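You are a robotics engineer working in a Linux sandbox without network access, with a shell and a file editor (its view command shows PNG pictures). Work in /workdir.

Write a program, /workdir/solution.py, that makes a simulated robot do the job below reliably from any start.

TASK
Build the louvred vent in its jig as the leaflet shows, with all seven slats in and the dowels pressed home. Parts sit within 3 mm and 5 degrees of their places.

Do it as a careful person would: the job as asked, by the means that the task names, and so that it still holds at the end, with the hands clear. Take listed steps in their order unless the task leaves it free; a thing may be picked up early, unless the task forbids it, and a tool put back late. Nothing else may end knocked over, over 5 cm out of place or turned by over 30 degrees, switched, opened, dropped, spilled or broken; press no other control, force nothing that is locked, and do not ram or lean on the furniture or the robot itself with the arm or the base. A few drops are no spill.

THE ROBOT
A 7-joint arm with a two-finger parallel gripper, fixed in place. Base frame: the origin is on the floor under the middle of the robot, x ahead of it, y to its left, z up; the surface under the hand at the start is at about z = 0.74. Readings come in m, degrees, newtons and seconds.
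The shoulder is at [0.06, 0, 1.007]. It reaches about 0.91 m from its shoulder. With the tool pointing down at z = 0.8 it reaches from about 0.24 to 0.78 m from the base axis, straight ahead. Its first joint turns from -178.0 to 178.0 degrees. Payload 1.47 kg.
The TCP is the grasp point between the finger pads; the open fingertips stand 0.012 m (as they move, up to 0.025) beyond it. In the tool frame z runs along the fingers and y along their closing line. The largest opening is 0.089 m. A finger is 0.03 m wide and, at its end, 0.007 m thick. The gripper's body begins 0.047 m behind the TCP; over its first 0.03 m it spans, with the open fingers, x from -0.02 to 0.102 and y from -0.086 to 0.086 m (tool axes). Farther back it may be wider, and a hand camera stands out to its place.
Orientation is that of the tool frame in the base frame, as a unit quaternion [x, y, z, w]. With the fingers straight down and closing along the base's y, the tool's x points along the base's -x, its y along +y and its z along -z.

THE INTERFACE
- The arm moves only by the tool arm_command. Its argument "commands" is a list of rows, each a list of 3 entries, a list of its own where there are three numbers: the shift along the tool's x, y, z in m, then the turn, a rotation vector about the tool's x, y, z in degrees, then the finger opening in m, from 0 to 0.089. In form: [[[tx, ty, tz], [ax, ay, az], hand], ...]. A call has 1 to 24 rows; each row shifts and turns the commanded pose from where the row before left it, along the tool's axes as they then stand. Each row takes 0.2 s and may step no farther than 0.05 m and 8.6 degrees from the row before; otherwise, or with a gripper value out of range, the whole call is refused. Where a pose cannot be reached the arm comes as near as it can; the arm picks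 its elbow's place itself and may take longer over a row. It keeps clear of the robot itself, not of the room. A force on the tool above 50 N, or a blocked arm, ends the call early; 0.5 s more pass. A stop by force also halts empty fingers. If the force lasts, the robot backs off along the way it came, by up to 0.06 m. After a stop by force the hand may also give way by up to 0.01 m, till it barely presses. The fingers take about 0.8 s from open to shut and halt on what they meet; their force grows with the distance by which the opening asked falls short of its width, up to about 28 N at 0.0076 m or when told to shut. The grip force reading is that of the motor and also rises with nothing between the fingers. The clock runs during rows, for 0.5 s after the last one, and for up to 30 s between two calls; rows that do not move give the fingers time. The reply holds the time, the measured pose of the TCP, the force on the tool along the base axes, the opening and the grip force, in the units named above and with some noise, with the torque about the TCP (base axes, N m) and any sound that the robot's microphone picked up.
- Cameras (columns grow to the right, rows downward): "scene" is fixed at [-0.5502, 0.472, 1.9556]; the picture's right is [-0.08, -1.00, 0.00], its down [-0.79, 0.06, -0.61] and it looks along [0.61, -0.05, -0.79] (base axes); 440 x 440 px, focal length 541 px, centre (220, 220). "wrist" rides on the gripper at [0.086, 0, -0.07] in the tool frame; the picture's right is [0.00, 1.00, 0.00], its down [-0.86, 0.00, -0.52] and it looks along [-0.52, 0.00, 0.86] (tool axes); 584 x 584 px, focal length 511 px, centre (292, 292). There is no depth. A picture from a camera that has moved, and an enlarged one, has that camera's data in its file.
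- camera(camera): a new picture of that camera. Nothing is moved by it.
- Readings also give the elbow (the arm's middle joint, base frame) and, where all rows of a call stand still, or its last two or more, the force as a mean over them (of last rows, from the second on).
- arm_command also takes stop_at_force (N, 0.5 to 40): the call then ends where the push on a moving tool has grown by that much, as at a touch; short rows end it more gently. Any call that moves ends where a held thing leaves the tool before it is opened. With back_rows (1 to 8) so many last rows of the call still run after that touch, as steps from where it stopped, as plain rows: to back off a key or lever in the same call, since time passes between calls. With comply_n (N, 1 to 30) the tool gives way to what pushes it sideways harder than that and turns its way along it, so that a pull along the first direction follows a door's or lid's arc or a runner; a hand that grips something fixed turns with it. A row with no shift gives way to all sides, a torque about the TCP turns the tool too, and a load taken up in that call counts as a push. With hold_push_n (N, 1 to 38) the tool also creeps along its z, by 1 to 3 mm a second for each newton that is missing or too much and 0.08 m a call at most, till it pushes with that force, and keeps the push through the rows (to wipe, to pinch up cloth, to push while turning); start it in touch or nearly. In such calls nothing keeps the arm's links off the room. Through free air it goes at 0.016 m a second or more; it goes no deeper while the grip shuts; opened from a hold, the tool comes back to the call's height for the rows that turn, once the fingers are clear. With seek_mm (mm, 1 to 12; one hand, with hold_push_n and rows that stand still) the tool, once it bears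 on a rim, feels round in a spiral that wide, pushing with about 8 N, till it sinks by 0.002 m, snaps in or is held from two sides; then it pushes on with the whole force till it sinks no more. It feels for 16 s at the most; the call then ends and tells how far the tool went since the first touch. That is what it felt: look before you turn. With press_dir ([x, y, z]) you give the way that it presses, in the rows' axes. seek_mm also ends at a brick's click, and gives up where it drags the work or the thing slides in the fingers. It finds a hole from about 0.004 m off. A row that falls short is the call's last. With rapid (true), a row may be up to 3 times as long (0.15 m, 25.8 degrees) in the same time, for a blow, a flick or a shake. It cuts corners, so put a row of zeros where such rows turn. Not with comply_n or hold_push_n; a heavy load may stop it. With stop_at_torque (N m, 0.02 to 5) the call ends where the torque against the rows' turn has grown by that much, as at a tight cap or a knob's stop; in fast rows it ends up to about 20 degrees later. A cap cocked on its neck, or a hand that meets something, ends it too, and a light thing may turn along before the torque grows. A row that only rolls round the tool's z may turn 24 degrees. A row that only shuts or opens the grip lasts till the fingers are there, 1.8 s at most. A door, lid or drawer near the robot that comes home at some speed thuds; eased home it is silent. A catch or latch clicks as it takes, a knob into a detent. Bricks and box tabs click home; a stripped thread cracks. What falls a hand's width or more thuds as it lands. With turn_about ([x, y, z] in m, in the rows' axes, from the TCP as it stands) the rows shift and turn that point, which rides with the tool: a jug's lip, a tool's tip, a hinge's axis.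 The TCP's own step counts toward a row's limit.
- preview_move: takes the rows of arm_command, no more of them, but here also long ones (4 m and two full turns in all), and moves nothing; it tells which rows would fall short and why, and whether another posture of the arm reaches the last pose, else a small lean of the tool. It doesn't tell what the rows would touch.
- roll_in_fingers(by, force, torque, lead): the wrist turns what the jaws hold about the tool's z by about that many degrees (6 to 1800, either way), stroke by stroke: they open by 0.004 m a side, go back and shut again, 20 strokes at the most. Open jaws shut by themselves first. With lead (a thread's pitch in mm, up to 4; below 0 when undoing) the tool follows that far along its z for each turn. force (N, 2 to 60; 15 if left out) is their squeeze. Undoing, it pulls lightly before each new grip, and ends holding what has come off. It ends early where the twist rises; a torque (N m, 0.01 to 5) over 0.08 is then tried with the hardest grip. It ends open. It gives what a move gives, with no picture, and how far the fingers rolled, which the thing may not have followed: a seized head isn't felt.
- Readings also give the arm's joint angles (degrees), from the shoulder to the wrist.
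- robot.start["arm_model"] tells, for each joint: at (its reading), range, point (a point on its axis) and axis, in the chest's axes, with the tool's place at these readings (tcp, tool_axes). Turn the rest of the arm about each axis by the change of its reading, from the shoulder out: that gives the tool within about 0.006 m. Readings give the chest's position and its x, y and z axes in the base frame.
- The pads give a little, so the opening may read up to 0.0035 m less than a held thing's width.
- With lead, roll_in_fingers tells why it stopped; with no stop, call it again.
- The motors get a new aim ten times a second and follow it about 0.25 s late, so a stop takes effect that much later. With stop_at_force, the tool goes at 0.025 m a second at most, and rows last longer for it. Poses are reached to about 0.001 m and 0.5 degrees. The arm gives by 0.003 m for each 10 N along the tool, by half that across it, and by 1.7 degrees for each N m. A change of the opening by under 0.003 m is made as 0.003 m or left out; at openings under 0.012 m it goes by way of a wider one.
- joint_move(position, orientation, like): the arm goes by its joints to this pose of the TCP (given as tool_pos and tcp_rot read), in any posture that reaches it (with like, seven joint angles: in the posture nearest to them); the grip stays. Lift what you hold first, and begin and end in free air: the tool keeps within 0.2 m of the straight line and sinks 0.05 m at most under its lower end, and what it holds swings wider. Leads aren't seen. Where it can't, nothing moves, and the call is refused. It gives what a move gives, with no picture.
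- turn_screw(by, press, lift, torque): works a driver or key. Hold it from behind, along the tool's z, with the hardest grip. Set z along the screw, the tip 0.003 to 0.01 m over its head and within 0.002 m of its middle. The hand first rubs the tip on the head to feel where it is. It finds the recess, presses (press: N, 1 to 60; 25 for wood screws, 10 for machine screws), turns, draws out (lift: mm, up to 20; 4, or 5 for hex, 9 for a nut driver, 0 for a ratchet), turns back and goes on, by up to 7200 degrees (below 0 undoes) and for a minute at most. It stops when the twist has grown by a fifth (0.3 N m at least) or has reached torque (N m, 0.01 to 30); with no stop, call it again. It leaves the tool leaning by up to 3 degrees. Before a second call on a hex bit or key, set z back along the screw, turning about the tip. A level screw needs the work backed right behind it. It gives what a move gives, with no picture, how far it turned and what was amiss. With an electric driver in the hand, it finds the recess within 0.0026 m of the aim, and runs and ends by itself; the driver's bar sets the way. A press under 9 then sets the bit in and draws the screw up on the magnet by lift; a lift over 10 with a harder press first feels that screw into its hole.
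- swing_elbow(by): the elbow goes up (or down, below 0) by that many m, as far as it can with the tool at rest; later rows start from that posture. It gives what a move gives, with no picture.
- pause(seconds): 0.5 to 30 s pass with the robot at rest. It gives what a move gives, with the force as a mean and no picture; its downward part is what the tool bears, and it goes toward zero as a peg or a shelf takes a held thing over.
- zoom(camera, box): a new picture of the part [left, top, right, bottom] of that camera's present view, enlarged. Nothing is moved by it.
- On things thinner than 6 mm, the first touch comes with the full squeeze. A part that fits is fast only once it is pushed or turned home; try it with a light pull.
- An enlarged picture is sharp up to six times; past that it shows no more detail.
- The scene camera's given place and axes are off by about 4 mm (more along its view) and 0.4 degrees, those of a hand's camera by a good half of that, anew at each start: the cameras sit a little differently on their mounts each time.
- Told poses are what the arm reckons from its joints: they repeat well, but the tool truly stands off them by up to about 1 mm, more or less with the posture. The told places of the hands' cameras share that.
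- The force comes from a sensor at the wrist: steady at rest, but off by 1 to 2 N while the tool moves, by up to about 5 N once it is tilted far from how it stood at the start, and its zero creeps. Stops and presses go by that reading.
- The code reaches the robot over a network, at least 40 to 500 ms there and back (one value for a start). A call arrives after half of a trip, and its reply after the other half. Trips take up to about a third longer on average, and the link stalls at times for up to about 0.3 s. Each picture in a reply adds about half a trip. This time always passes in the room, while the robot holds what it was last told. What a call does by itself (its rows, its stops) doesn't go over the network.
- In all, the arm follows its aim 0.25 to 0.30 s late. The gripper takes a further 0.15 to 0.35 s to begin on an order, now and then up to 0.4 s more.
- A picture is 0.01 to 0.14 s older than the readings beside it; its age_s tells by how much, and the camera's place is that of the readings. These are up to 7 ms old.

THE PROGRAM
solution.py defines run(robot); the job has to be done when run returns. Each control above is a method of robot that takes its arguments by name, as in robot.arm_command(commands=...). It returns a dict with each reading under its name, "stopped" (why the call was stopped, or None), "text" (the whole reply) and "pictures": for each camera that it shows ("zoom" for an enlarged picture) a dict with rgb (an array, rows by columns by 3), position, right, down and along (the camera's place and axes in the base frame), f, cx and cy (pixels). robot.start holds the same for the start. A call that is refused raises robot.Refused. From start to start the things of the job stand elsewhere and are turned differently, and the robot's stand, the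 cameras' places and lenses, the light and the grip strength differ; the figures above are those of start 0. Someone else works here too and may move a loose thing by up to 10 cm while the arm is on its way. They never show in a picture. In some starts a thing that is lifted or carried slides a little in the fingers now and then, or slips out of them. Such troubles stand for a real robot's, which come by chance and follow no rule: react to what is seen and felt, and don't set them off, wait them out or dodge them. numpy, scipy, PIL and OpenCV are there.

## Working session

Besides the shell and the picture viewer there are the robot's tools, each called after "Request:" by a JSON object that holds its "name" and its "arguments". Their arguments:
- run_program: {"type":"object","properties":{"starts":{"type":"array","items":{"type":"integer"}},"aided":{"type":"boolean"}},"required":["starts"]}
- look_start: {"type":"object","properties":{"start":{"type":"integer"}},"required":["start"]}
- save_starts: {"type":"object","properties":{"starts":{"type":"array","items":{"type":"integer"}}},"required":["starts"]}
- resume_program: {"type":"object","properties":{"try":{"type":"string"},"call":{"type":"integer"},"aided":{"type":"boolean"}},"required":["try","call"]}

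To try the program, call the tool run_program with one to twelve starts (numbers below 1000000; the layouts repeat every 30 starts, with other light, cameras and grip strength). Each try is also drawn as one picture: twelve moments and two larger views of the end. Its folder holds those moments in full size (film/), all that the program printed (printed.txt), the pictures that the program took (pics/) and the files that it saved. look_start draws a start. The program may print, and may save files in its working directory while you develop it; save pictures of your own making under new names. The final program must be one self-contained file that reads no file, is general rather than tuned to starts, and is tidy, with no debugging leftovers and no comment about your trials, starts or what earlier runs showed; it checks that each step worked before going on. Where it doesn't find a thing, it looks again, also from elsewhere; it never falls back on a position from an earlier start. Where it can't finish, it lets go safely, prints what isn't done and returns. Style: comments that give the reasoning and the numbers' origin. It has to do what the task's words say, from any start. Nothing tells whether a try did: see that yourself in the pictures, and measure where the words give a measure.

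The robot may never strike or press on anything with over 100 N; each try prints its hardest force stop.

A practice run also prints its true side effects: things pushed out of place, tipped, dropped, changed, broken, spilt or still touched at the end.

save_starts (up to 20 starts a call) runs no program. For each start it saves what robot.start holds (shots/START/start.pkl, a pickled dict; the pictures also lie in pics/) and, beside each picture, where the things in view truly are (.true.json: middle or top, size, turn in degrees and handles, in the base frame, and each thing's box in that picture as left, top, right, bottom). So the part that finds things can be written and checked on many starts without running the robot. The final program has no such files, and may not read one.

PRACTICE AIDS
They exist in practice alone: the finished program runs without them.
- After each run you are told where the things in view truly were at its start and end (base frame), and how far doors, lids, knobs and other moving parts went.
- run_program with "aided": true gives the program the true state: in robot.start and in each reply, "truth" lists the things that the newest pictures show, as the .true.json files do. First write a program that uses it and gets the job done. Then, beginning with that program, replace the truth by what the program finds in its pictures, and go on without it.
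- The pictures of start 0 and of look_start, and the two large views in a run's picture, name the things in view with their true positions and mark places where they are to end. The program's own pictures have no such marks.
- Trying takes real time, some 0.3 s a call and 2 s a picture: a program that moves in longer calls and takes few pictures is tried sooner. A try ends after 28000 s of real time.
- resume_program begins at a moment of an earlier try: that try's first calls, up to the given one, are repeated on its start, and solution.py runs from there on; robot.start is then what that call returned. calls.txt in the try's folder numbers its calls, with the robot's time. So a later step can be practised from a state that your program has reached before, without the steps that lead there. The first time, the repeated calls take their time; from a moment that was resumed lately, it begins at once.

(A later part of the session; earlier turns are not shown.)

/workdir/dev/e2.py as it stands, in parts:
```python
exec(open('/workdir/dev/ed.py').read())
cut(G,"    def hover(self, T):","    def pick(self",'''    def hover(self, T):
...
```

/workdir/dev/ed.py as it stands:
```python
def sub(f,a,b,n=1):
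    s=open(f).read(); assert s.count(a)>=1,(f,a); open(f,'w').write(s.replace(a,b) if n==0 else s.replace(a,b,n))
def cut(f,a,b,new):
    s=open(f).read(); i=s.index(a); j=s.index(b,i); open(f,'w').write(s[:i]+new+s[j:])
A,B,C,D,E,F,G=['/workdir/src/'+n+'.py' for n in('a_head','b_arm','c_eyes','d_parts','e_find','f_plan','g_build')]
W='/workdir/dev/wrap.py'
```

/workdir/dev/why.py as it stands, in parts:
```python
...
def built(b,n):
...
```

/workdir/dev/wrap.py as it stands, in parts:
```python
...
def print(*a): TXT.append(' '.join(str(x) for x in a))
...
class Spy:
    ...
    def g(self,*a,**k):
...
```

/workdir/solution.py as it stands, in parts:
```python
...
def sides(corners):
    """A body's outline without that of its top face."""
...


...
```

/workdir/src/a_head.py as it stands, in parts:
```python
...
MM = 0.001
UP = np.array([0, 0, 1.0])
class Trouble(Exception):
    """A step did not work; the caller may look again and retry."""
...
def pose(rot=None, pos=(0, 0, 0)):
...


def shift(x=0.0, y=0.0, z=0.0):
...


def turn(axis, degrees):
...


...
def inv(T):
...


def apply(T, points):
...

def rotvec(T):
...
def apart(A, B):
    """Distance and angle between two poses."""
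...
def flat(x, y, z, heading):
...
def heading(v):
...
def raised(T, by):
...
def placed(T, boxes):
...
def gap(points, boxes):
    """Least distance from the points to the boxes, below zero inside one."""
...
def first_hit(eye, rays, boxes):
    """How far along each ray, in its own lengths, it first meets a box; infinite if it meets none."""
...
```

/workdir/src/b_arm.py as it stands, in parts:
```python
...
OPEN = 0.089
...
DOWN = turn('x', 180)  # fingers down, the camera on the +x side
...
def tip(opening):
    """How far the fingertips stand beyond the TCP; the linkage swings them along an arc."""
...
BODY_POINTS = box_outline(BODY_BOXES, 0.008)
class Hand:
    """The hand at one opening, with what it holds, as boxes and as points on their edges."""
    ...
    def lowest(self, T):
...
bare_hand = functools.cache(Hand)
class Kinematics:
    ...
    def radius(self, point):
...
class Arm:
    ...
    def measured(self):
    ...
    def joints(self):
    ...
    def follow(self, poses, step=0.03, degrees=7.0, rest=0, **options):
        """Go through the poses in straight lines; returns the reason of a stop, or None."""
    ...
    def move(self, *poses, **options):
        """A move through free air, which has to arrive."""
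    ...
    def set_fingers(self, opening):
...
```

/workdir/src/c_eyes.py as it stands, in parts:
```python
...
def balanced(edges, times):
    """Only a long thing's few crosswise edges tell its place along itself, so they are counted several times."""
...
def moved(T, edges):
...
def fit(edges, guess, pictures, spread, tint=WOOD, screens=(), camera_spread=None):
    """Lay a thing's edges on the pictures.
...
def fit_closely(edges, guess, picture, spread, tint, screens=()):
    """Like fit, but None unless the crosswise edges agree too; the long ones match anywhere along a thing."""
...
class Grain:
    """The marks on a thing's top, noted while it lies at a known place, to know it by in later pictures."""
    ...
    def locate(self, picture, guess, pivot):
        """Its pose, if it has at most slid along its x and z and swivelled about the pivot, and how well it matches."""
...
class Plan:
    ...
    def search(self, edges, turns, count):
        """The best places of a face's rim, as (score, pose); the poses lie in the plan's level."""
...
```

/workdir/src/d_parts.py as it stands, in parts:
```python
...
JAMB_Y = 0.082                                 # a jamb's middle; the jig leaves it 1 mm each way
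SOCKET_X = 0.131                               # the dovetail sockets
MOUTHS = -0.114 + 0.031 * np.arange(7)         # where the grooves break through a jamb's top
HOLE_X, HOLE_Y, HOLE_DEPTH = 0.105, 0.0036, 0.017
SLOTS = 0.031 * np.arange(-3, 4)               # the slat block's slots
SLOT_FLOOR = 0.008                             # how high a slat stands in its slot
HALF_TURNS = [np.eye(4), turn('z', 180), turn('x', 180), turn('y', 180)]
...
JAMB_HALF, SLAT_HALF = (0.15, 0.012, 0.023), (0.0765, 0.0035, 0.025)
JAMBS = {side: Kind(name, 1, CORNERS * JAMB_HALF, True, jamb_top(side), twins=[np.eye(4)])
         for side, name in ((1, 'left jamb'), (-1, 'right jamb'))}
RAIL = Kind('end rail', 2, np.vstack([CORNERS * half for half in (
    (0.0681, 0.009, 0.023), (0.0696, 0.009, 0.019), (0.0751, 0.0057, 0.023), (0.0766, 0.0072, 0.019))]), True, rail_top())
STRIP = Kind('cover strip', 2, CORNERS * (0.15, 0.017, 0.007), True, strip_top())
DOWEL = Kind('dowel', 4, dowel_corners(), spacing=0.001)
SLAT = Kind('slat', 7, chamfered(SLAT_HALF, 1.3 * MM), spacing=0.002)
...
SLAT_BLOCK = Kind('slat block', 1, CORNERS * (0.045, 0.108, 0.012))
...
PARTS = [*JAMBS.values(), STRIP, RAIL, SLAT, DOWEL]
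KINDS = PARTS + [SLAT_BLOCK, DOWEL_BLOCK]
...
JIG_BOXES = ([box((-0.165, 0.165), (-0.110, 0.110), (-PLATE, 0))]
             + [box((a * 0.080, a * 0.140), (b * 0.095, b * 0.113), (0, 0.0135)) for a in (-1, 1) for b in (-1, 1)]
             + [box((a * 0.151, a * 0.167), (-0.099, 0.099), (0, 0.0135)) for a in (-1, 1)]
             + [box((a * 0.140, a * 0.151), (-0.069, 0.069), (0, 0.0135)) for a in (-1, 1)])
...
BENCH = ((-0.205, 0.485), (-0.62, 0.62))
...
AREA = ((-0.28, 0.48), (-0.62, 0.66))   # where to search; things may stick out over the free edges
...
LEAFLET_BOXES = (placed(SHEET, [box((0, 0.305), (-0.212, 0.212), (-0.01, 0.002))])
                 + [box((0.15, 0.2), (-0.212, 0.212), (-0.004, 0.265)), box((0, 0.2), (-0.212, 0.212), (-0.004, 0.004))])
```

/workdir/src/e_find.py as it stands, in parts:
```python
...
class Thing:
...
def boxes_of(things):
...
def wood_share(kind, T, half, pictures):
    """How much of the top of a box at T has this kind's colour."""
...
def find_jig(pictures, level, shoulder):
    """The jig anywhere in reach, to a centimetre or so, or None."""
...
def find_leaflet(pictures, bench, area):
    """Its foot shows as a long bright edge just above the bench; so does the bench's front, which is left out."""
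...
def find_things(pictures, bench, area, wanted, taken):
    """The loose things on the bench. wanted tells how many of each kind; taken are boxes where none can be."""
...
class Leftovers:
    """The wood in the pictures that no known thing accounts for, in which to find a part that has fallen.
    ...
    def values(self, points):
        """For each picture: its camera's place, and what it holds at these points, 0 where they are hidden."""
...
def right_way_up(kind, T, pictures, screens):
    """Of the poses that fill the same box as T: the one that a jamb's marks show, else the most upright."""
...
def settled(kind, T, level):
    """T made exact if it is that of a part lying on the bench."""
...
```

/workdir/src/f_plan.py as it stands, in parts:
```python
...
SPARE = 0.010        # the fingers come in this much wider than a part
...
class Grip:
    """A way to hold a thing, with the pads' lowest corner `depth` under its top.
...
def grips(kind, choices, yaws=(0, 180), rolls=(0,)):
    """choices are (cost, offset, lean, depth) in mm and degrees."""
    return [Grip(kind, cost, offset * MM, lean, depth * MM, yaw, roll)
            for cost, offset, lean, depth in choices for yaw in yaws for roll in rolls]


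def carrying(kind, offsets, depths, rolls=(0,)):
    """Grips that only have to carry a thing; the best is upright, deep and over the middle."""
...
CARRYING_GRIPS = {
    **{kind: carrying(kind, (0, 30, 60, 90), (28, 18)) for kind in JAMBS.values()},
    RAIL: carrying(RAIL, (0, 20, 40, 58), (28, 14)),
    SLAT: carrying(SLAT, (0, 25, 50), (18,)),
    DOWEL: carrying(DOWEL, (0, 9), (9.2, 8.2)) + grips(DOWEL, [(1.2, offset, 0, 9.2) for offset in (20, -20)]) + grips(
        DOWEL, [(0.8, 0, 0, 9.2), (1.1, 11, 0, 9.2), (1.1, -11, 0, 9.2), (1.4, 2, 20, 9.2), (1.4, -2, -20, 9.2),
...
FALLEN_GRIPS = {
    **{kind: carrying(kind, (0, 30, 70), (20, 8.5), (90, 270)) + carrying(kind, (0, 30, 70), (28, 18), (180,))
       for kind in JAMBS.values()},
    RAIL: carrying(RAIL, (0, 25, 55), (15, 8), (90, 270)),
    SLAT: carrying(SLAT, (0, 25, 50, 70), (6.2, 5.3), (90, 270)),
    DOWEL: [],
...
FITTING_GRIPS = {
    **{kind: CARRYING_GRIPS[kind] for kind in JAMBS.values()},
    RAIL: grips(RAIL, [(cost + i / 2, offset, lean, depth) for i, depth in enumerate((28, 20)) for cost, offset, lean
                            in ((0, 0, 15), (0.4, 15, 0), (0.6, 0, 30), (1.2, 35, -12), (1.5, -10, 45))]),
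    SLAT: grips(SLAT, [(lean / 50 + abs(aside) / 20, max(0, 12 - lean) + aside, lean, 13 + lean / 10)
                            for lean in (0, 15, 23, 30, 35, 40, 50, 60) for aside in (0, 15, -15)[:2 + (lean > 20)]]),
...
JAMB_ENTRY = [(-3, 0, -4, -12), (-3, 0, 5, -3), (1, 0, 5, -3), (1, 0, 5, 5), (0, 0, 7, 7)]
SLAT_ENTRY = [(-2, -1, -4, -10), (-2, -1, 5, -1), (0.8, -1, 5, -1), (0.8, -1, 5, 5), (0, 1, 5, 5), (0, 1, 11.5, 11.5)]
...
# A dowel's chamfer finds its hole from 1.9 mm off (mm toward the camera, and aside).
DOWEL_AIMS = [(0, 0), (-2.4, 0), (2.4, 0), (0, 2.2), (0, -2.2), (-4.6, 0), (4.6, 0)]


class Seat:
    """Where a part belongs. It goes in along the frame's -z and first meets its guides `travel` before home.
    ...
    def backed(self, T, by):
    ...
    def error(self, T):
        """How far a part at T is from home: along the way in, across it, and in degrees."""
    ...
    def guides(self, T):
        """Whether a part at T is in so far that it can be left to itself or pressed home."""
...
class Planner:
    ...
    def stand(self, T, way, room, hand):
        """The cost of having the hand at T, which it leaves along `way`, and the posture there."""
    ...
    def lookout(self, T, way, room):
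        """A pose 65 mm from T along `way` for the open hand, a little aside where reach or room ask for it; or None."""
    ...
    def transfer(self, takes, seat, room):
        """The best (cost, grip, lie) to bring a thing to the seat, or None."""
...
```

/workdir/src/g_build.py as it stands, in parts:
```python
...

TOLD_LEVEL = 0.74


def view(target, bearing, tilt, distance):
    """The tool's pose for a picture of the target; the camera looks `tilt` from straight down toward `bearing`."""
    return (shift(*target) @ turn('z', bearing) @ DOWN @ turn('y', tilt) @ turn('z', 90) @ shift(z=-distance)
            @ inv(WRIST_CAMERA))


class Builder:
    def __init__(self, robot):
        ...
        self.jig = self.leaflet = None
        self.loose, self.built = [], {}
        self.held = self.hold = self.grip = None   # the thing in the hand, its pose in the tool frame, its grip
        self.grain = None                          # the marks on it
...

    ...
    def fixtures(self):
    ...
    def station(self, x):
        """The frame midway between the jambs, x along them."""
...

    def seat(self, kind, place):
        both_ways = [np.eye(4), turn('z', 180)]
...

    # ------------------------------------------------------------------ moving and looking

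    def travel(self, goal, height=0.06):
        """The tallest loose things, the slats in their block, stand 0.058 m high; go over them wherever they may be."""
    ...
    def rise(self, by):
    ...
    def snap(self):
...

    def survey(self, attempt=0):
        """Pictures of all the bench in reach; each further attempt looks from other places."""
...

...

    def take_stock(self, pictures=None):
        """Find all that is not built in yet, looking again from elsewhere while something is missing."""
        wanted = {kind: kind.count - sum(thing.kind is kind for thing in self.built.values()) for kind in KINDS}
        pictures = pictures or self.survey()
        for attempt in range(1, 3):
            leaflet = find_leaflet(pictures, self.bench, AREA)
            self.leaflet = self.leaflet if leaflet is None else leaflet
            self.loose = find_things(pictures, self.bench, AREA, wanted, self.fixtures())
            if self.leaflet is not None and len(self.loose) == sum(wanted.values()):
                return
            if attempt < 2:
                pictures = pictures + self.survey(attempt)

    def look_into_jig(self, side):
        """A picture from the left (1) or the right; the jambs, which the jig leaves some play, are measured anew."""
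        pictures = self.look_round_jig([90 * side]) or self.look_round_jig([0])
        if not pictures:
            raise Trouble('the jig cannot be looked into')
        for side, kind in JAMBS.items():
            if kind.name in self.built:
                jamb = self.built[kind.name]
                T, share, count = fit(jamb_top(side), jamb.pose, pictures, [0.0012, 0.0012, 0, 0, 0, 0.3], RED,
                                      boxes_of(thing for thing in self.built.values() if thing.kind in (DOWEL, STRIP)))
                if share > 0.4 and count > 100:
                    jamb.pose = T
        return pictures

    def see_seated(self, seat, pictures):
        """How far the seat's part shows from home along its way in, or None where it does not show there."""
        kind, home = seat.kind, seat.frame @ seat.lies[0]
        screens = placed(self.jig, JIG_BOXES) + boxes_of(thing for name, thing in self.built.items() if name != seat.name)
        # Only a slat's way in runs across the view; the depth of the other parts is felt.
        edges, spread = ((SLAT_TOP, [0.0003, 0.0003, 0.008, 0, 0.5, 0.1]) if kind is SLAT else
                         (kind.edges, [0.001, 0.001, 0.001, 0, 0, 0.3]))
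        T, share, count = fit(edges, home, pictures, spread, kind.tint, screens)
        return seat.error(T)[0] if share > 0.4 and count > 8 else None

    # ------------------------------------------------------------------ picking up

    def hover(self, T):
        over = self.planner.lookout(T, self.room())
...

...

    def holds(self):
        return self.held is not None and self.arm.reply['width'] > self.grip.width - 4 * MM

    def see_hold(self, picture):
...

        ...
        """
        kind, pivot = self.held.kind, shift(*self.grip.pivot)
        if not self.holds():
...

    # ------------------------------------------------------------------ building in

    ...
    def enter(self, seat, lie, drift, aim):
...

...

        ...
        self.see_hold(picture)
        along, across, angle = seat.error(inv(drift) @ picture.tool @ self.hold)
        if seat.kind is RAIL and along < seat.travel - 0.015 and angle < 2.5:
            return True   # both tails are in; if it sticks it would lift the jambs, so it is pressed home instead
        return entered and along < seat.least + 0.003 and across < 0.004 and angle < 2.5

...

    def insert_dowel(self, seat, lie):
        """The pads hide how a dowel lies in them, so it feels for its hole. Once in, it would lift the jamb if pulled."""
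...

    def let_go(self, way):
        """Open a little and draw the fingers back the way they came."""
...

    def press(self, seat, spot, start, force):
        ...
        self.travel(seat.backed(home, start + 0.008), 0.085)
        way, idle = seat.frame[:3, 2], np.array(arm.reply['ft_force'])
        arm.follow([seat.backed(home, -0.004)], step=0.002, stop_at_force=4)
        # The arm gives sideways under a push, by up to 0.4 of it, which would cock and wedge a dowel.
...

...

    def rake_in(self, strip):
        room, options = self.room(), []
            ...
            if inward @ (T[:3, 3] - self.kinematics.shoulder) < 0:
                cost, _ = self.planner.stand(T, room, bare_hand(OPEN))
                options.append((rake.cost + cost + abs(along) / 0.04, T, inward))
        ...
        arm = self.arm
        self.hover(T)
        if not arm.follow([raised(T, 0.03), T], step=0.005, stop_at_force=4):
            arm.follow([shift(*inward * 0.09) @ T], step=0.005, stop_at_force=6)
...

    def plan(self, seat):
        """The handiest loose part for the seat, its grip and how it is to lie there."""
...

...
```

```bash
cd /workdir && cat > dev/e1.py <<'EOF'
exec(open('/workdir/dev/ed.py').read())
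# ---- plan: no grip may put the hand's body into the part
sub(F,'''    """choices are (cost, offset, lean, depth) in mm and degrees."""
    return [Grip(kind, cost, offset * MM, lean, depth * MM, yaw, roll)
            for cost, offset, lean, depth in choices for yaw in yaws for roll in rolls]
''','''    """choices are (cost, offset, lean, depth) in mm and degrees; those that bring the palm too near are left out."""
    every = [Grip(kind, cost, offset * MM, lean, depth * MM, yaw, roll)
             for cost, offset, lean, depth in choices for yaw in yaws for roll in rolls]
    return [grip for grip in every if gap(apply(grip.tool, BODY_POINTS), [(np.eye(4), kind.half)]) > 0]
''')
sub(F,"SLAT: carrying(SLAT, (0, 25, 50, 70), (6.2, 5.3), (90, 270)),","SLAT: carrying(SLAT, (0, 25, 50, 70), (11, 6.2, 5.3), (90, 270)) + carrying(SLAT, (0, 25, 50, 70), (12, 7), (0, 180)),")
sub(F,'''DOWEL_AIMS = [''','''DOWEL_AIMS = [''')
sub(F,'''(-4.6, 0), (4.6, 0)]
''','''(-4.6, 0), (4.6, 0)]
SLOT_AIMS = [0, 2.2, -2.2, 4.4, -4.4, 6.6, -6.6]   # and so does a slat's with a slot of its block
''')

sub(G,'''TOLD_LEVEL = 0.74
''','''TOLD_LEVEL = 0.74
SIDES, ENDS = {1: 'left', -1: 'right'}, {-1: 'near', 1: 'far'}
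# The leaflet's steps in its order, as name: (kind, side, place along the jambs).
STEPS = {**{kind.name: (kind, side, 0) for side, kind in JAMBS.items()},
         **{f'{ENDS[end]} rail': (RAIL, 0, end * SOCKET_X) for end in ENDS},
         **{f'slat {i + 1}': (SLAT, 0, x) for i, x in enumerate(MOUTHS)},
         **{f'{ENDS[end]} {SIDES[side]} dowel': (DOWEL, side, end * HOLE_X) for side in SIDES for end in ENDS},
         **{f'{SIDES[side]} strip': (STRIP, side, 0) for side in SIDES}}
''')
sub(G,'''        self.loose, self.built = [], {}
''','''        self.measured_up = False
        self.loose, self.built, self.done = [], {}, set()
        self.tried = []                            # the hand's poses at the picks of the present step
''')
cut(G,"    def seat(self, kind, place):","    # ------------------------------------------------------------------ moving",'''    def seat(self, name):
        kind, side, x = STEPS[name]
        both_ways = HALF_TURNS[:2]
        if kind in JAMBS.values():
            return Seat(name, kind, self.jig @ shift(0, side * JAMB_Y, kind.half[2]), [np.eye(4)], 0.0135, JAMB_ENTRY)
        if kind is RAIL:
            return Seat(name, kind, self.station(x) @ turn('z', 90), both_ways, 0.046)
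        if kind is SLAT:
            # The grooves fall away from the robot at 45 degrees and hold a slat's middle 21 mm under their mouths.
            frame = self.station(x + 0.021) @ shift(z=0.002) @ turn('y', -45) @ turn('z', 90)
            return Seat(name, kind, frame, both_ways, 0.0585, SLAT_ENTRY, least=0.041, most=0.029)
        top = self.built[JAMBS[side].name].pose @ shift(x, side * HOLE_Y, JAMB_HALF[2])
        if kind is STRIP:
            return Seat(name, kind, top @ shift(z=kind.half[2]), both_ways, 0.014)
        lies = [turn('z', a) @ turn('y', b) for a in range(0, 360, 30) for b in (90, -90)]
        return Seat(name, kind, top @ shift(z=kind.half[0] - HOLE_DEPTH), lies, HOLE_DEPTH, least=0.012, most=0.006, push=8)

''')
sub(G,'''    def survey(self, attempt=0):''','''    def look_round_part(self, kind, T):
        """Pictures that each hold the whole part, from its four sides."""
        distance = np.clip(2.4 * kind.half[0], 0.22, 0.34)
        pictures = [self.look_from((view(T[:3, 3], heading(T[:3, 0]) + side + off, tilt, distance) for off, tilt in
                                    ((0, -25), (25, -25), (-25, -25), (180, 20), (0, -12), (180, 8))), 0.16)
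                    for side in (90, 0, -90, 180)]
        return [picture for picture in pictures if picture]

    def survey(self, attempt=0):''')
cut(G,"    def take_stock(self, pictures=None):","    def look_into_jig(",'''    def take_stock(self, pictures=None):
        """Find all that is not built in, looking again from elsewhere if something is missing."""
        wanted = {kind: kind.count - sum(thing.kind is kind for thing in self.built.values()) for kind in KINDS}
        pictures = pictures or self.survey(len(self.tried))
        for last in (False, True):
            leaflet = find_leaflet(pictures, self.bench, AREA)
            self.leaflet = self.leaflet if leaflet is None else leaflet
            found = find_things(pictures, self.bench, AREA, wanted, self.fixtures())
            if last or self.leaflet is not None and len(found) == sum(wanted.values()):
                break
            pictures = pictures + self.survey(len(self.tried) + 1)
        before, self.loose = self.loose, found + [thing for thing in self.loose if thing.stray]
        try:
            for kind in PARTS:
                for _ in range(wanted[kind] - sum(thing.kind is kind for thing in found)):
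                    found += self.find_fallen(kind, pictures, found, [thing.pose for thing in before if thing.kind is kind])
        finally:
            self.loose = found

    def find_fallen(self, kind, pictures, known, guesses):
        """Look for a part that may lie any way up, first in the survey and then from close by; returns [part] or []."""
        known = known + list(self.built.values())
        alike = boxes_of(thing for thing in known if thing.kind.red == kind.red)
        unlike = boxes_of(thing for thing in known if thing.kind.red != kind.red)
        (unlike if kind.red else alike).extend(placed(self.jig, JIG_BOXES[1:]))
        unlike += placed(self.jig, JIG_BOXES[:1]) + ([] if self.leaflet is None else placed(self.leaflet, LEAFLET_BOXES))
        T, cover = Leftovers(pictures, kind.red, self.bench, alike, unlike).search(kind.half, guesses)
        if cover < 0.3:
            return []
        pictures = self.look_round_part(kind, T)
        T, cover = Leftovers(pictures, kind.red, self.bench, alike, unlike).search(kind.half, [T], anywhere=False)
        if cover < 0.3:
            return []
        screens, swing = alike + unlike, np.degrees(2 * MM / kind.half)
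        for _ in range(2):
            T, _, _ = fit(balanced(kind.outline, 2), T, pictures, [0.002, 0.002, 0.002, min(swing[1:]), swing[0], swing[0]],
                          kind.tint, screens)
        return [Thing(kind, right_way_up(kind, settled(kind, T, self.level), pictures, screens), stray=True)]

''')
cut(G,"    def hover(self, T):","    def holds(self):",'''    def hover(self, T, way):
        over = self.planner.lookout(T, way, self.room())
        if over is None:
            raise Trouble('there is no room for the hand')
        self.arm.opening = OPEN
        self.travel(over)

    def see_part(self, thing, grip):
        """Measure a loose part's pose anew from where the hand is about to take it."""
        kind, face = thing.kind, thing.pose @ grip.face
        self.hover(thing.pose @ grip.tool, face[:3, 2])
        picture = self.snap()
        if face[2, 2] > 0.9999:          # it lies flat
            spread = [0.0025, 0.002, 0, 0, 0, min(5, np.degrees(0.0015 / kind.half[0]))]
        elif abs(face[2, 0]) > 0.9999:   # it stands on end
            spread = [0, 0.0025, 0.0025, 3, 0.5, 3]
        else:
            spread = [0.002, 0.002, 0.0015, 2, 1, 1]
        face = fit_closely(grip.edges, face, picture, spread, kind.tint, self.room(thing).boxes)
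        if face is None or wood_share(kind, face, grip.half, [picture]) < 0.8:
            raise Trouble(f'the {kind.name} is not where it was')
        thing.pose = face @ inv(grip.face)
        self.grain = Grain(picture, face, grip.half) if kind.red else None

    def pick(self, thing, grip):
        arm, kind = self.arm, thing.kind
        self.tried.append(thing.pose @ grip.tool)
        self.see_part(thing, grip)
        at, way = thing.pose @ grip.tool, thing.pose[:3, :3] @ grip.way
        arm.set_fingers(grip.width + SPARE)
        sunk, over = 0.0, shift(*0.03 * way) @ at
        if way[2] > 0.9999 and bare_hand(grip.width).lowest(at) < self.level + 2 * MM:
            # The pads have to reach nearly down to the bench, so they feel for it.
            touched = arm.follow([over, raised(at, 0.004)], step=0.005, stop_at_force=4) or arm.follow(
                [raised(at, -0.008)], step=0.001, stop_at_force=3)
            arm.follow([raised(arm.aim, -0.001)], rest=1)   # at a stop the hand may have backed off the bench
            sunk = self.level - Hand(arm.opening).lowest(arm.measured)
            blocked = not touched or abs(sunk) > 3.5 * MM
            if not blocked:
                at = raised(at, -sunk)
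                arm.move(at)
        else:
            blocked = arm.follow([over, at], step=0.005, stop_at_force=5)
        if blocked:
            arm.follow([over])
            raise Trouble(f'the fingers met something beside the {kind.name}')
        tool = raised(arm.measured, sunk)
        if not -4 * MM < arm.set_fingers(0) - grip.width < 1.5 * MM:
            arm.set_fingers(grip.width + SPARE)
            arm.follow([over])
            raise Trouble(f'the fingers did not close on the {kind.name}')
        # The pads centre the part and square it; its place along them stays as it was seen.
        hold = inv(tool) @ thing.pose
        square = inv(grip.tool)[:3, :3]
        swivel = np.degrees(rotvec(pose(hold[:3, :3] @ square.T))[1])
        self.held, self.grip = thing, grip
        self.hold = pose(turn('y', swivel)[:3, :3] @ square, hold[:3, 3] * [1, 0, 1])
        self.loose.remove(thing)
        arm.move(raised(at, 0.022), step=0.005, stop_at_force=15)

''')
cut(G,"        kind, pivot = self.held.kind, shift(*self.grip.pivot)","    # ------------------------------------------------------------------ building in",'''        kind, grip, pivot = self.held.kind, self.grip, shift(*self.grip.pivot)
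        if not self.holds():
            raise Trouble(f'the {kind.name} slipped out of the fingers')
        guess, found, spreads = picture.tool @ self.hold @ grip.face, None, [(3, 4, 2), (4, 6, 6)]
        if kind.red:
            T, match = self.grain.locate(picture, guess, grip.pivot)
            if match > 0.45:   # true matches reach 0.6 and more
                guess, found, spreads = T, T, [(1, 1, 1)]
        for along, down, swivel in spreads:
            T = fit_closely(moved(inv(pivot), grip.edges), guess @ pivot, picture,
                            [along * MM, 0.5 * MM, down * MM, 0.2, swivel, 0.2], kind.tint)
            if T is not None:
                found = T @ inv(pivot)
                break
        if found is not None:
            self.hold = inv(picture.tool) @ found @ inv(grip.face)
            self.grain = Grain(picture, found, grip.half) if kind.red else None
        return found is not None

''')
sub(G,'''        along, across, angle = seat.error(inv(drift) @ picture.tool @ self.hold)
''','''        T = inv(drift) @ picture.tool @ self.hold
        along, _, angle = seat.error(T)
''')
sub(G,"return entered and along < seat.least + 0.003 and across < 0.004 and angle < 2.5","return entered and seat.guides(T)")
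cut(G,"    def insert_dowel(self, seat, lie):","    def let_go(self, way):",'''    def bear(self, seat, home, idle, force, until):
        """Push on till the hand is `until` before home or has borne on with that force; returns how far it stays short.

        The arm gives sideways under a push, by up to 0.4 of it, which would cock and wedge a dowel.
        So it goes in small steps, each of which also steers the side force out (the arm gives 0.35 mm per N).
        """
        arm, way, borne = self.arm, seat.frame[:3, 2], 0
        for _ in range(40):
            felt = np.array(arm.reply['ft_force']) - idle
            left, push = (arm.measured[:3, 3] - home[:3, 3]) @ way, felt @ way
            borne += push > force
            step = 0.35 * (felt - push * way) - np.clip(0.3 * (force + 1 - push), -1, 2) * way
            if left < until or borne > 3 or arm.follow([shift(*step * MM) @ arm.aim], rest=2):
                break
        return left

    def insert_dowel(self, seat, lie):
        """The pads hide how a dowel lies in them, so it feels for its hole. Once in, it would lift the jamb if pulled."""
        arm = self.arm
        home = self.see_frame(self.snap()) @ seat.frame @ lie @ inv(self.hold)
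        for aim in DOWEL_AIMS:
            aside = apply(turn('z', heading(home[:3, 0])), (*aim, 0)) * MM
            arm.move(shift(*aside) @ seat.backed(home, seat.travel + 0.004), step=0.006, rest=3)
            idle = np.array(arm.reply['ft_force'])
            self.engaged = seat
            # It sinks 5 mm into its hole before the fit tightens.
            if self.bear(seat, home, idle, 3, seat.travel - 0.004) < seat.travel - 0.003:
                self.bear(seat, home, idle, seat.push, seat.most + 1.5 * MM)
                if self.holds():
                    return
            if not self.holds() or not self.back_out():
                break
        raise Trouble(f'the {seat.name} does not go in')

''')
cut(G,"        way, idle = seat.frame[:3, 2], np.array(arm.reply['ft_force'])\n        arm.follow([seat.backed(home, -0.004)]","    def rake_in(self, strip):",'''        idle = np.array(arm.reply['ft_force'])
        arm.follow([seat.backed(home, -0.004)], step=0.002, stop_at_force=4)
        left = self.bear(seat, home, idle, force, -2.5 * MM)
        arm.follow([seat.backed(home, max(left, 0) + by) for by in (0.003, 0.02)], step=0.008)
        return left

    # ------------------------------------------------------------------ parts that lie awkwardly

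    def free_spots(self, thing, axis, margin):
        """Seats for a thing with this axis upright, the handiest first: at an easy reach, and near the jig."""
        kind, boxes = thing.kind, self.room(thing).boxes
        lies = [(turn('y', 90), turn('x', 90), np.eye(4))[axis] @ twin for twin in HALF_TURNS]
        if kind is SLAT and axis != 1:   # it is too thin to stand by itself
            slats = boxes_of(other for other in self.loose if other.kind is SLAT and other is not thing)
            for block, slot in itertools.product((other for other in self.loose if other.kind is SLAT_BLOCK), SLOTS):
                T = block.pose @ shift(0, slot, SLOT_FLOOR - SLAT_BLOCK.half[2] + kind.half[axis])
                if gap(apply(T @ lies[0], kind.points), slats) > 0.012:
                    yield Seat('slot', kind, T, lies, 0.016)
            return
        spots = [flat(*apply(self.bench, (x, y, kind.half[axis])), heading(self.jig[:3, 0]) + a) for a in range(0, 180, 30)
                 for x, y in itertools.product(*(np.arange(low + 0.08, high - 0.08, 0.04) for low, high in BENCH))]
        spots.sort(key=lambda T: 3 * abs(self.kinematics.radius(T[:3, 3]) - 0.42) + apart(T, self.jig)[0])
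        for T in spots:
            points = apply(T @ lies[0], kind.points)
            on_bench = apply(inv(self.bench), points)[:, :2, None] - BENCH
            if (on_bench * [1, -1]).min() > 0.04 and gap(points, boxes) > margin:
                yield Seat('bench', kind, T, lies, 0.004)

    def set_down(self, T):
        """Lower the held part to T, or till something bears it if it has slid in the fingers. A slat feels for its slot."""
        arm, thing = self.arm, self.held
        in_slot = thing.kind is SLAT and abs(T[2, 1]) < 0.5
        self.travel(raised(T @ inv(self.hold), 0.04))
        if thing.kind is not DOWEL:
            self.see_hold(self.snap())
        for aside in SLOT_AIMS:
            home = T @ shift(y=aside * MM) @ inv(self.hold)
            arm.move(raised(home, 0.026), step=0.008, rest=1)
            if not arm.follow([raised(home, -0.012)], step=0.002, stop_at_force=3):
                raise Trouble(f'nothing was felt under the {thing.kind.name}')
            if not in_slot or arm.measured[2, 3] - home[2, 3] < 0.009:
                self.let_go(T[:3, :3] @ self.grip.way)
                thing.pose = pose(T[:3, :3], [*thing.pose[:2, 3], T[2, 3]])
                self.loose.append(thing)
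                return
            arm.move(raised(home, 0.026))
        raise Trouble('the slat does not go into its slot')

    def takes(self, thing, choices):
        """The grips that can be taken on a thing, but for those that were tried in vain."""
        fresh = [grip for grip in choices
                 if not any(np.less(apart(thing.pose @ grip.tool, T), (0.008, 8)).all() for T in self.tried)]
        return self.planner.takes(thing, fresh, self.room(thing))

    def stage(self, thing, choices, axis, seat=None):
        """Move a part so that this axis is upright: to where it can be taken to the seat from, else just into the open.

        Returns whether one of these grips does that.
        """
        planner, kind, room, options = self.planner, thing.kind, self.room(thing), []
        takes = list(itertools.islice(self.takes(thing, choices), 8))
        for spot in itertools.islice(self.free_spots(thing, axis, 0.025 if seat and axis else 0.045), 150 * bool(takes)):
            for lie in spot.lies:
                there = planner.transfer(takes, Seat(spot.name, kind, spot.frame, [lie], spot.travel), room)
                onward = there and ((0,) if seat is None else planner.transfer(
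                    planner.takes(Thing(kind, spot.frame @ lie), FITTING_GRIPS[kind], room), seat, room))
                if onward:
                    options.append((there[0] + onward[0], spot.frame @ lie, there[1]))
            if len(options) > 7:
                break
        if options:
            _, T, grip = min(options, key=lambda option: option[0])
            self.pick(thing, grip)
            self.set_down(T)
        return bool(options)

    def rearrange(self, thing, seat):
        """Bring a part that cannot be built in from where it lies one move nearer to that; returns whether it could.

        One that lies on its side is stood on end, where the fingers get at its other faces.
        """
        kind = thing.kind
        fallen = FALLEN_GRIPS[kind] * thing.stray
        upright = CARRYING_GRIPS[kind] + [grip for grip in fallen if grip.way[2] > 0.5]
        return (self.stage(thing, upright, 2, seat)
                or self.stage(thing, [grip for grip in fallen if grip.lean >= 45 and grip.way[2] < 0.5], 0, seat)
                or self.stage(thing, [grip for grip in fallen if abs(grip.way[1]) > 0.5], 1)
                or thing.stray and self.stage(thing, upright + [grip for grip in fallen if grip.way[2] < -0.5], 2))

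    def drag(self, thing):
        """Slide a part that no grip gets at into the open, with the shut fingertips pressed on it."""
        arm, room, hand, options = self.arm, self.room(thing), bare_hand(0), []
        above = thing.pose[:3, 3] + 0.4 * UP
        top = above - UP * first_hit(above, -UP[None], thing.boxes)[0]
        points = apply(raised(thing.pose, 2 * MM), thing.kind.points)
        for a, b in itertools.product(range(0, 360, 30), range(0, 360, 45)):
            by, T = 0.05 * turn('z', a)[:3, 0], flat(*top, b) @ DOWN @ shift(z=-tip(0))
            on_bench = apply(inv(self.bench), top + by)[:2, None] - BENCH
            gaps = [gap(points + part * by, room.boxes) for part in (0, 0.3, 1)]
            if (on_bench * [1, -1]).min() > 0.04 and gaps[1] > min(gaps[0], 0) - MM:
                cost = sum(self.planner.stand(shift(*part * by) @ T, UP, room, hand)[0] for part in (0, 1))
                options.append((cost - gaps[2] / 0.01, T, by))
        cost, T, by = min(options, key=lambda option: option[0], default=(np.inf, None, None))
        if cost == np.inf:
            raise Trouble(f'no grip takes a {thing.kind.name} from where it lies')
        arm.opening = 0
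        self.travel(raised(T, 0.02))
        if arm.follow([raised(T, -0.006)], step=0.002, stop_at_force=4):
            arm.follow([shift(*by) @ raised(arm.aim, -MM)], step=0.005, stop_at_force=12)
        self.rise(0.04)
        self.take_stock()

''')
sub(G,"self.planner.stand(T, room, bare_hand(OPEN))","self.planner.stand(T, UP, room, bare_hand(OPEN))")
sub(G,"        self.hover(T)\n","        self.hover(T, UP)\n")
s=open(G).read(); i=s.index("    def plan(self, seat):")
open(G,'w').write(s[:i]+'''    # ------------------------------------------------------------------ the steps

    def plan(self, seat):
        """The handiest loose part for the seat, its grip and how it is to lie there.

        A fallen part goes first, as it may lie on others.
        """
        for _ in range(5):
            things = sorted((thing for thing in self.loose if thing.kind is seat.kind),
                            key=lambda thing: (not thing.stray, self.kinematics.radius(thing.pose[:3, 3])))
            if not things:
                raise Trouble(f'no {seat.kind.name} is to be found')
            for stray in (True, False):
                group = [thing for thing in things if thing.stray == stray]
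                for thing in group:
                    plan = self.planner.transfer(self.takes(thing, FITTING_GRIPS[seat.kind]), seat, self.room(thing))
                    if plan:
                        return thing, *plan[1:]
                if any(self.rearrange(thing, seat) for thing in group):
                    break
            else:
                far = self.kinematics.radius(things[0].pose[:3, 3]) > 0.55
                (self.rake_in if seat.kind is STRIP and far else self.drag)(things[0])
        raise Trouble(f'no grip takes a {seat.kind.name} to its place')

    def fetch(self, seat):
        """Get a part into the seat's guides, unless one has fallen in by itself."""
        thing = next((thing for thing in self.loose if thing.kind is seat.kind and seat.guides(thing.pose)), None)
        if thing:
            self.loose.remove(thing)
        else:
            thing, grip, lie = self.plan(seat)
            self.pick(thing, grip)
            self.travel(self.before(seat, lie))
            (self.insert_dowel if seat.kind is DOWEL else self.insert)(seat, lie)
            self.let_go(seat.frame[:3, 2])
        thing.short = seat.least if seat.kind is DOWEL else seat.error(thing.pose)[0]
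        thing.pose = seat.frame @ seat.lies[0]
        self.built[seat.name] = thing

    def build_in(self, name):
        seat = self.seat(name)
        kind = seat.kind
        if name not in self.built:
            self.fetch(seat)
        thing = self.built[name]
        if kind is not SLAT:
            # A dowel's press fit takes 10 to 14 N. A part is home where twice that gains no more way.
            for force in (28, 36):
                if thing.short > (1.5 if kind is DOWEL else 2) * MM:
                    thing.short = self.press(seat, (0, 0, kind.half[0 if kind is DOWEL else 2]), thing.short, force)
            if thing.short > 2.8 * MM:
                if kind not in (RAIL, DOWEL):   # it fits loosely, so it rests on something and has to come off again
                    self.strike_off(name)
                raise Trouble(f'the {name} stands {thing.short / MM:.0f} mm proud')
        for _ in range(3):
            left = self.check(name)
            if left < 2 * MM:
                self.done.add(name)
                self.tried = []
                return
            if kind is SLAT:   # its own weight has not taken it all the way
                self.press(seat, (0, -0.0028, SLAT_HALF[2] - 0.0006), left, 10)
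        raise Trouble(f'the {name} stays {left / MM:.0f} mm short of home')

    def check(self, name):
        """How far a part that was let go of shows from home; it is struck off if no picture shows it there."""
        first = STEPS[name][1] or -np.sign(self.arm.joints[6])
        for side in (first, -first):
            pictures = self.look_into_jig(side)
            left = self.see_seated(self.seat(name), pictures)
            if left is not None:
                return left
        self.strike_off(name)
        raise Trouble(f'the {name} is not seen in its place')

    def strike_off(self, name):
        thing = self.built.pop(name)
        thing.stray = True
        self.loose.append(thing)
        self.done.discard(name)

    def put_back(self):
        """To where it came from; or to a free spot, if it came from where it had fallen."""
        thing, takes = self.held, [(0, self.grip, self.arm.joints)]
        spots = self.free_spots(thing, 1 if abs(self.grip.way[1]) > 0.5 else 2, 0.025)
        for spot in itertools.islice(spots, 150 * thing.stray):
            plan = self.planner.transfer(takes, spot, self.room())
            if plan:
                return self.set_down(spot.frame @ plan[2])
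        return self.set_down(thing.pose)

    def free_hand(self):
        """Put down what is still in the hand, and lift the hand off the work."""
        arm = self.arm
        with contextlib.suppress(Trouble):
            arm.follow([arm.aim])
            if self.holds() and (not self.engaged or self.back_out()):
                self.put_back()
        if self.held:
            thing = self.held
            self.let_go(self.engaged.frame[:3, 2] if self.engaged else UP)
            thing.stray = True
            self.loose.append(thing)
        self.rise(0.04)

    def recover(self):
        """After a trouble, look at everything afresh. Till a rail joins them, a jamb may have been knocked out."""
        self.free_hand()
        if len(self.built) <= len(JAMBS):
            for name in list(self.built):
                with contextlib.suppress(Trouble):
                    self.check(name)
        if self.measured_up:
            self.take_stock()

    def prepare(self):
        self.find_jig()
        pictures = self.survey()
        self.leaflet = find_leaflet(pictures, self.bench, AREA)
        self.feel_plate()
        self.calibrate()
        self.measured_up = True
        self.take_stock(pictures)

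    def to_do(self):
        return [name for name in STEPS if name not in self.done]

    def work(self):
        """Take the steps in their order; give up after seven troubles in a row."""
        troubles = 0
        for _ in range(3 * len(STEPS)):
            if not self.to_do() or troubles == 7:
                return
            try:
                if troubles:
                    self.recover()
                if not self.measured_up:
                    self.prepare()
                self.build_in(self.to_do()[0])
                troubles = 0
            except (Trouble, self.robot.Refused) as trouble:
                print(f'Trouble: {trouble}.')
                troubles += 1


def run(robot):
    builder = Builder(robot)
    try:
        builder.work()
    finally:
        if builder.to_do():
            with contextlib.suppress(Trouble, robot.Refused):
                builder.free_hand()
                builder.rise(0.1)
            print('Not done: ' + ', '.join(builder.to_do()) + '.')
        else:   # the last check has left the hand 0.2 m over the work
            print('The vent is built.')
''')
EOF
python dev/e1.py && python - <<'EOF'
import time; t=time.time()
exec(open('/workdir/dev/lib.py').read())
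print(time.time()-t)
for D in (CARRYING_GRIPS,FALLEN_GRIPS,FITTING_GRIPS): print({k.name:len(v) for k,v in D.items()})
for k in (SLAT,DOWEL,RAIL,STRIP): print(k.name,[(g.lean,round(gap(apply(g.tool,BODY_POINTS),[(np.eye(4),k.half)])*1e3,1)) for g in FITTING_GRIPS[k][::2]])
print(STEPS.keys())
EOF
```

```text
1.0853350162506104
{'left jamb': 174, 'right jamb': 174, 'end rail': 188, 'slat': 68, 'dowel': 106, 'cover strip': 70}
{'left jamb': 386, 'right jamb': 386, 'end rail': 276, 'slat': 980, 'dowel': 0, 'cover strip': 248}
{'left jamb': 174, 'right jamb': 174, 'end rail': 20, 'slat': 44, 'dowel': 6, 'cover strip': 14}
slat [(0, 50.0), (0, 50.0), (15, 50.0), (15, 50.0), (23, np.float64(45.6)), (23, np.float64(45.6)), (23, np.float64(45.6)), (30, np.float64(39.6)), (30, np.float64(39.6)), (30, np.float64(39.6)), (35, np.float64(34.8)), (35, np.float64(34.8)), (35, np.float64(34.8)), (40, np.float64(29.6)), (40, np.float64(29.6)), (40, np.float64(29.6)), (50, np.float64(18.1)), (50, np.float64(18.1)), (50, np.float64(18.2)), (60, np.float64(5.6)), (60, np.float64(5.6)), (60, np.float64(9.0))]
dowel [(60, 50.0), (55, 50.0), (63, 50.0)]
end rail [(15, np.float64(38.3)), (0, np.float64(44.1)), (30, np.float64(28.0)), (-12, np.float64(39.8)), (45, np.float64(13.8)), (15, np.float64(46.3)), (0, 50.0), (30, np.float64(36.0)), (-12, np.float64(47.8)), (45, np.float64(21.8))]
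cover strip [(0, 50.0), (0, 50.0), (0, 50.0), (15, 50.0), (15, 50.0), (30, np.float64(43.8)), (30, np.float64(43.8))]
dict_keys(['left jamb', 'right jamb', 'near rail', 'far rail', 'slat 1', 'slat 2', 'slat 3', 'slat 4', 'slat 5', 'slat 6', 'slat 7', 'near left dowel', 'far left dowel', 'near right dowel', 'far right dowel', 'left strip', 'right strip'])
```

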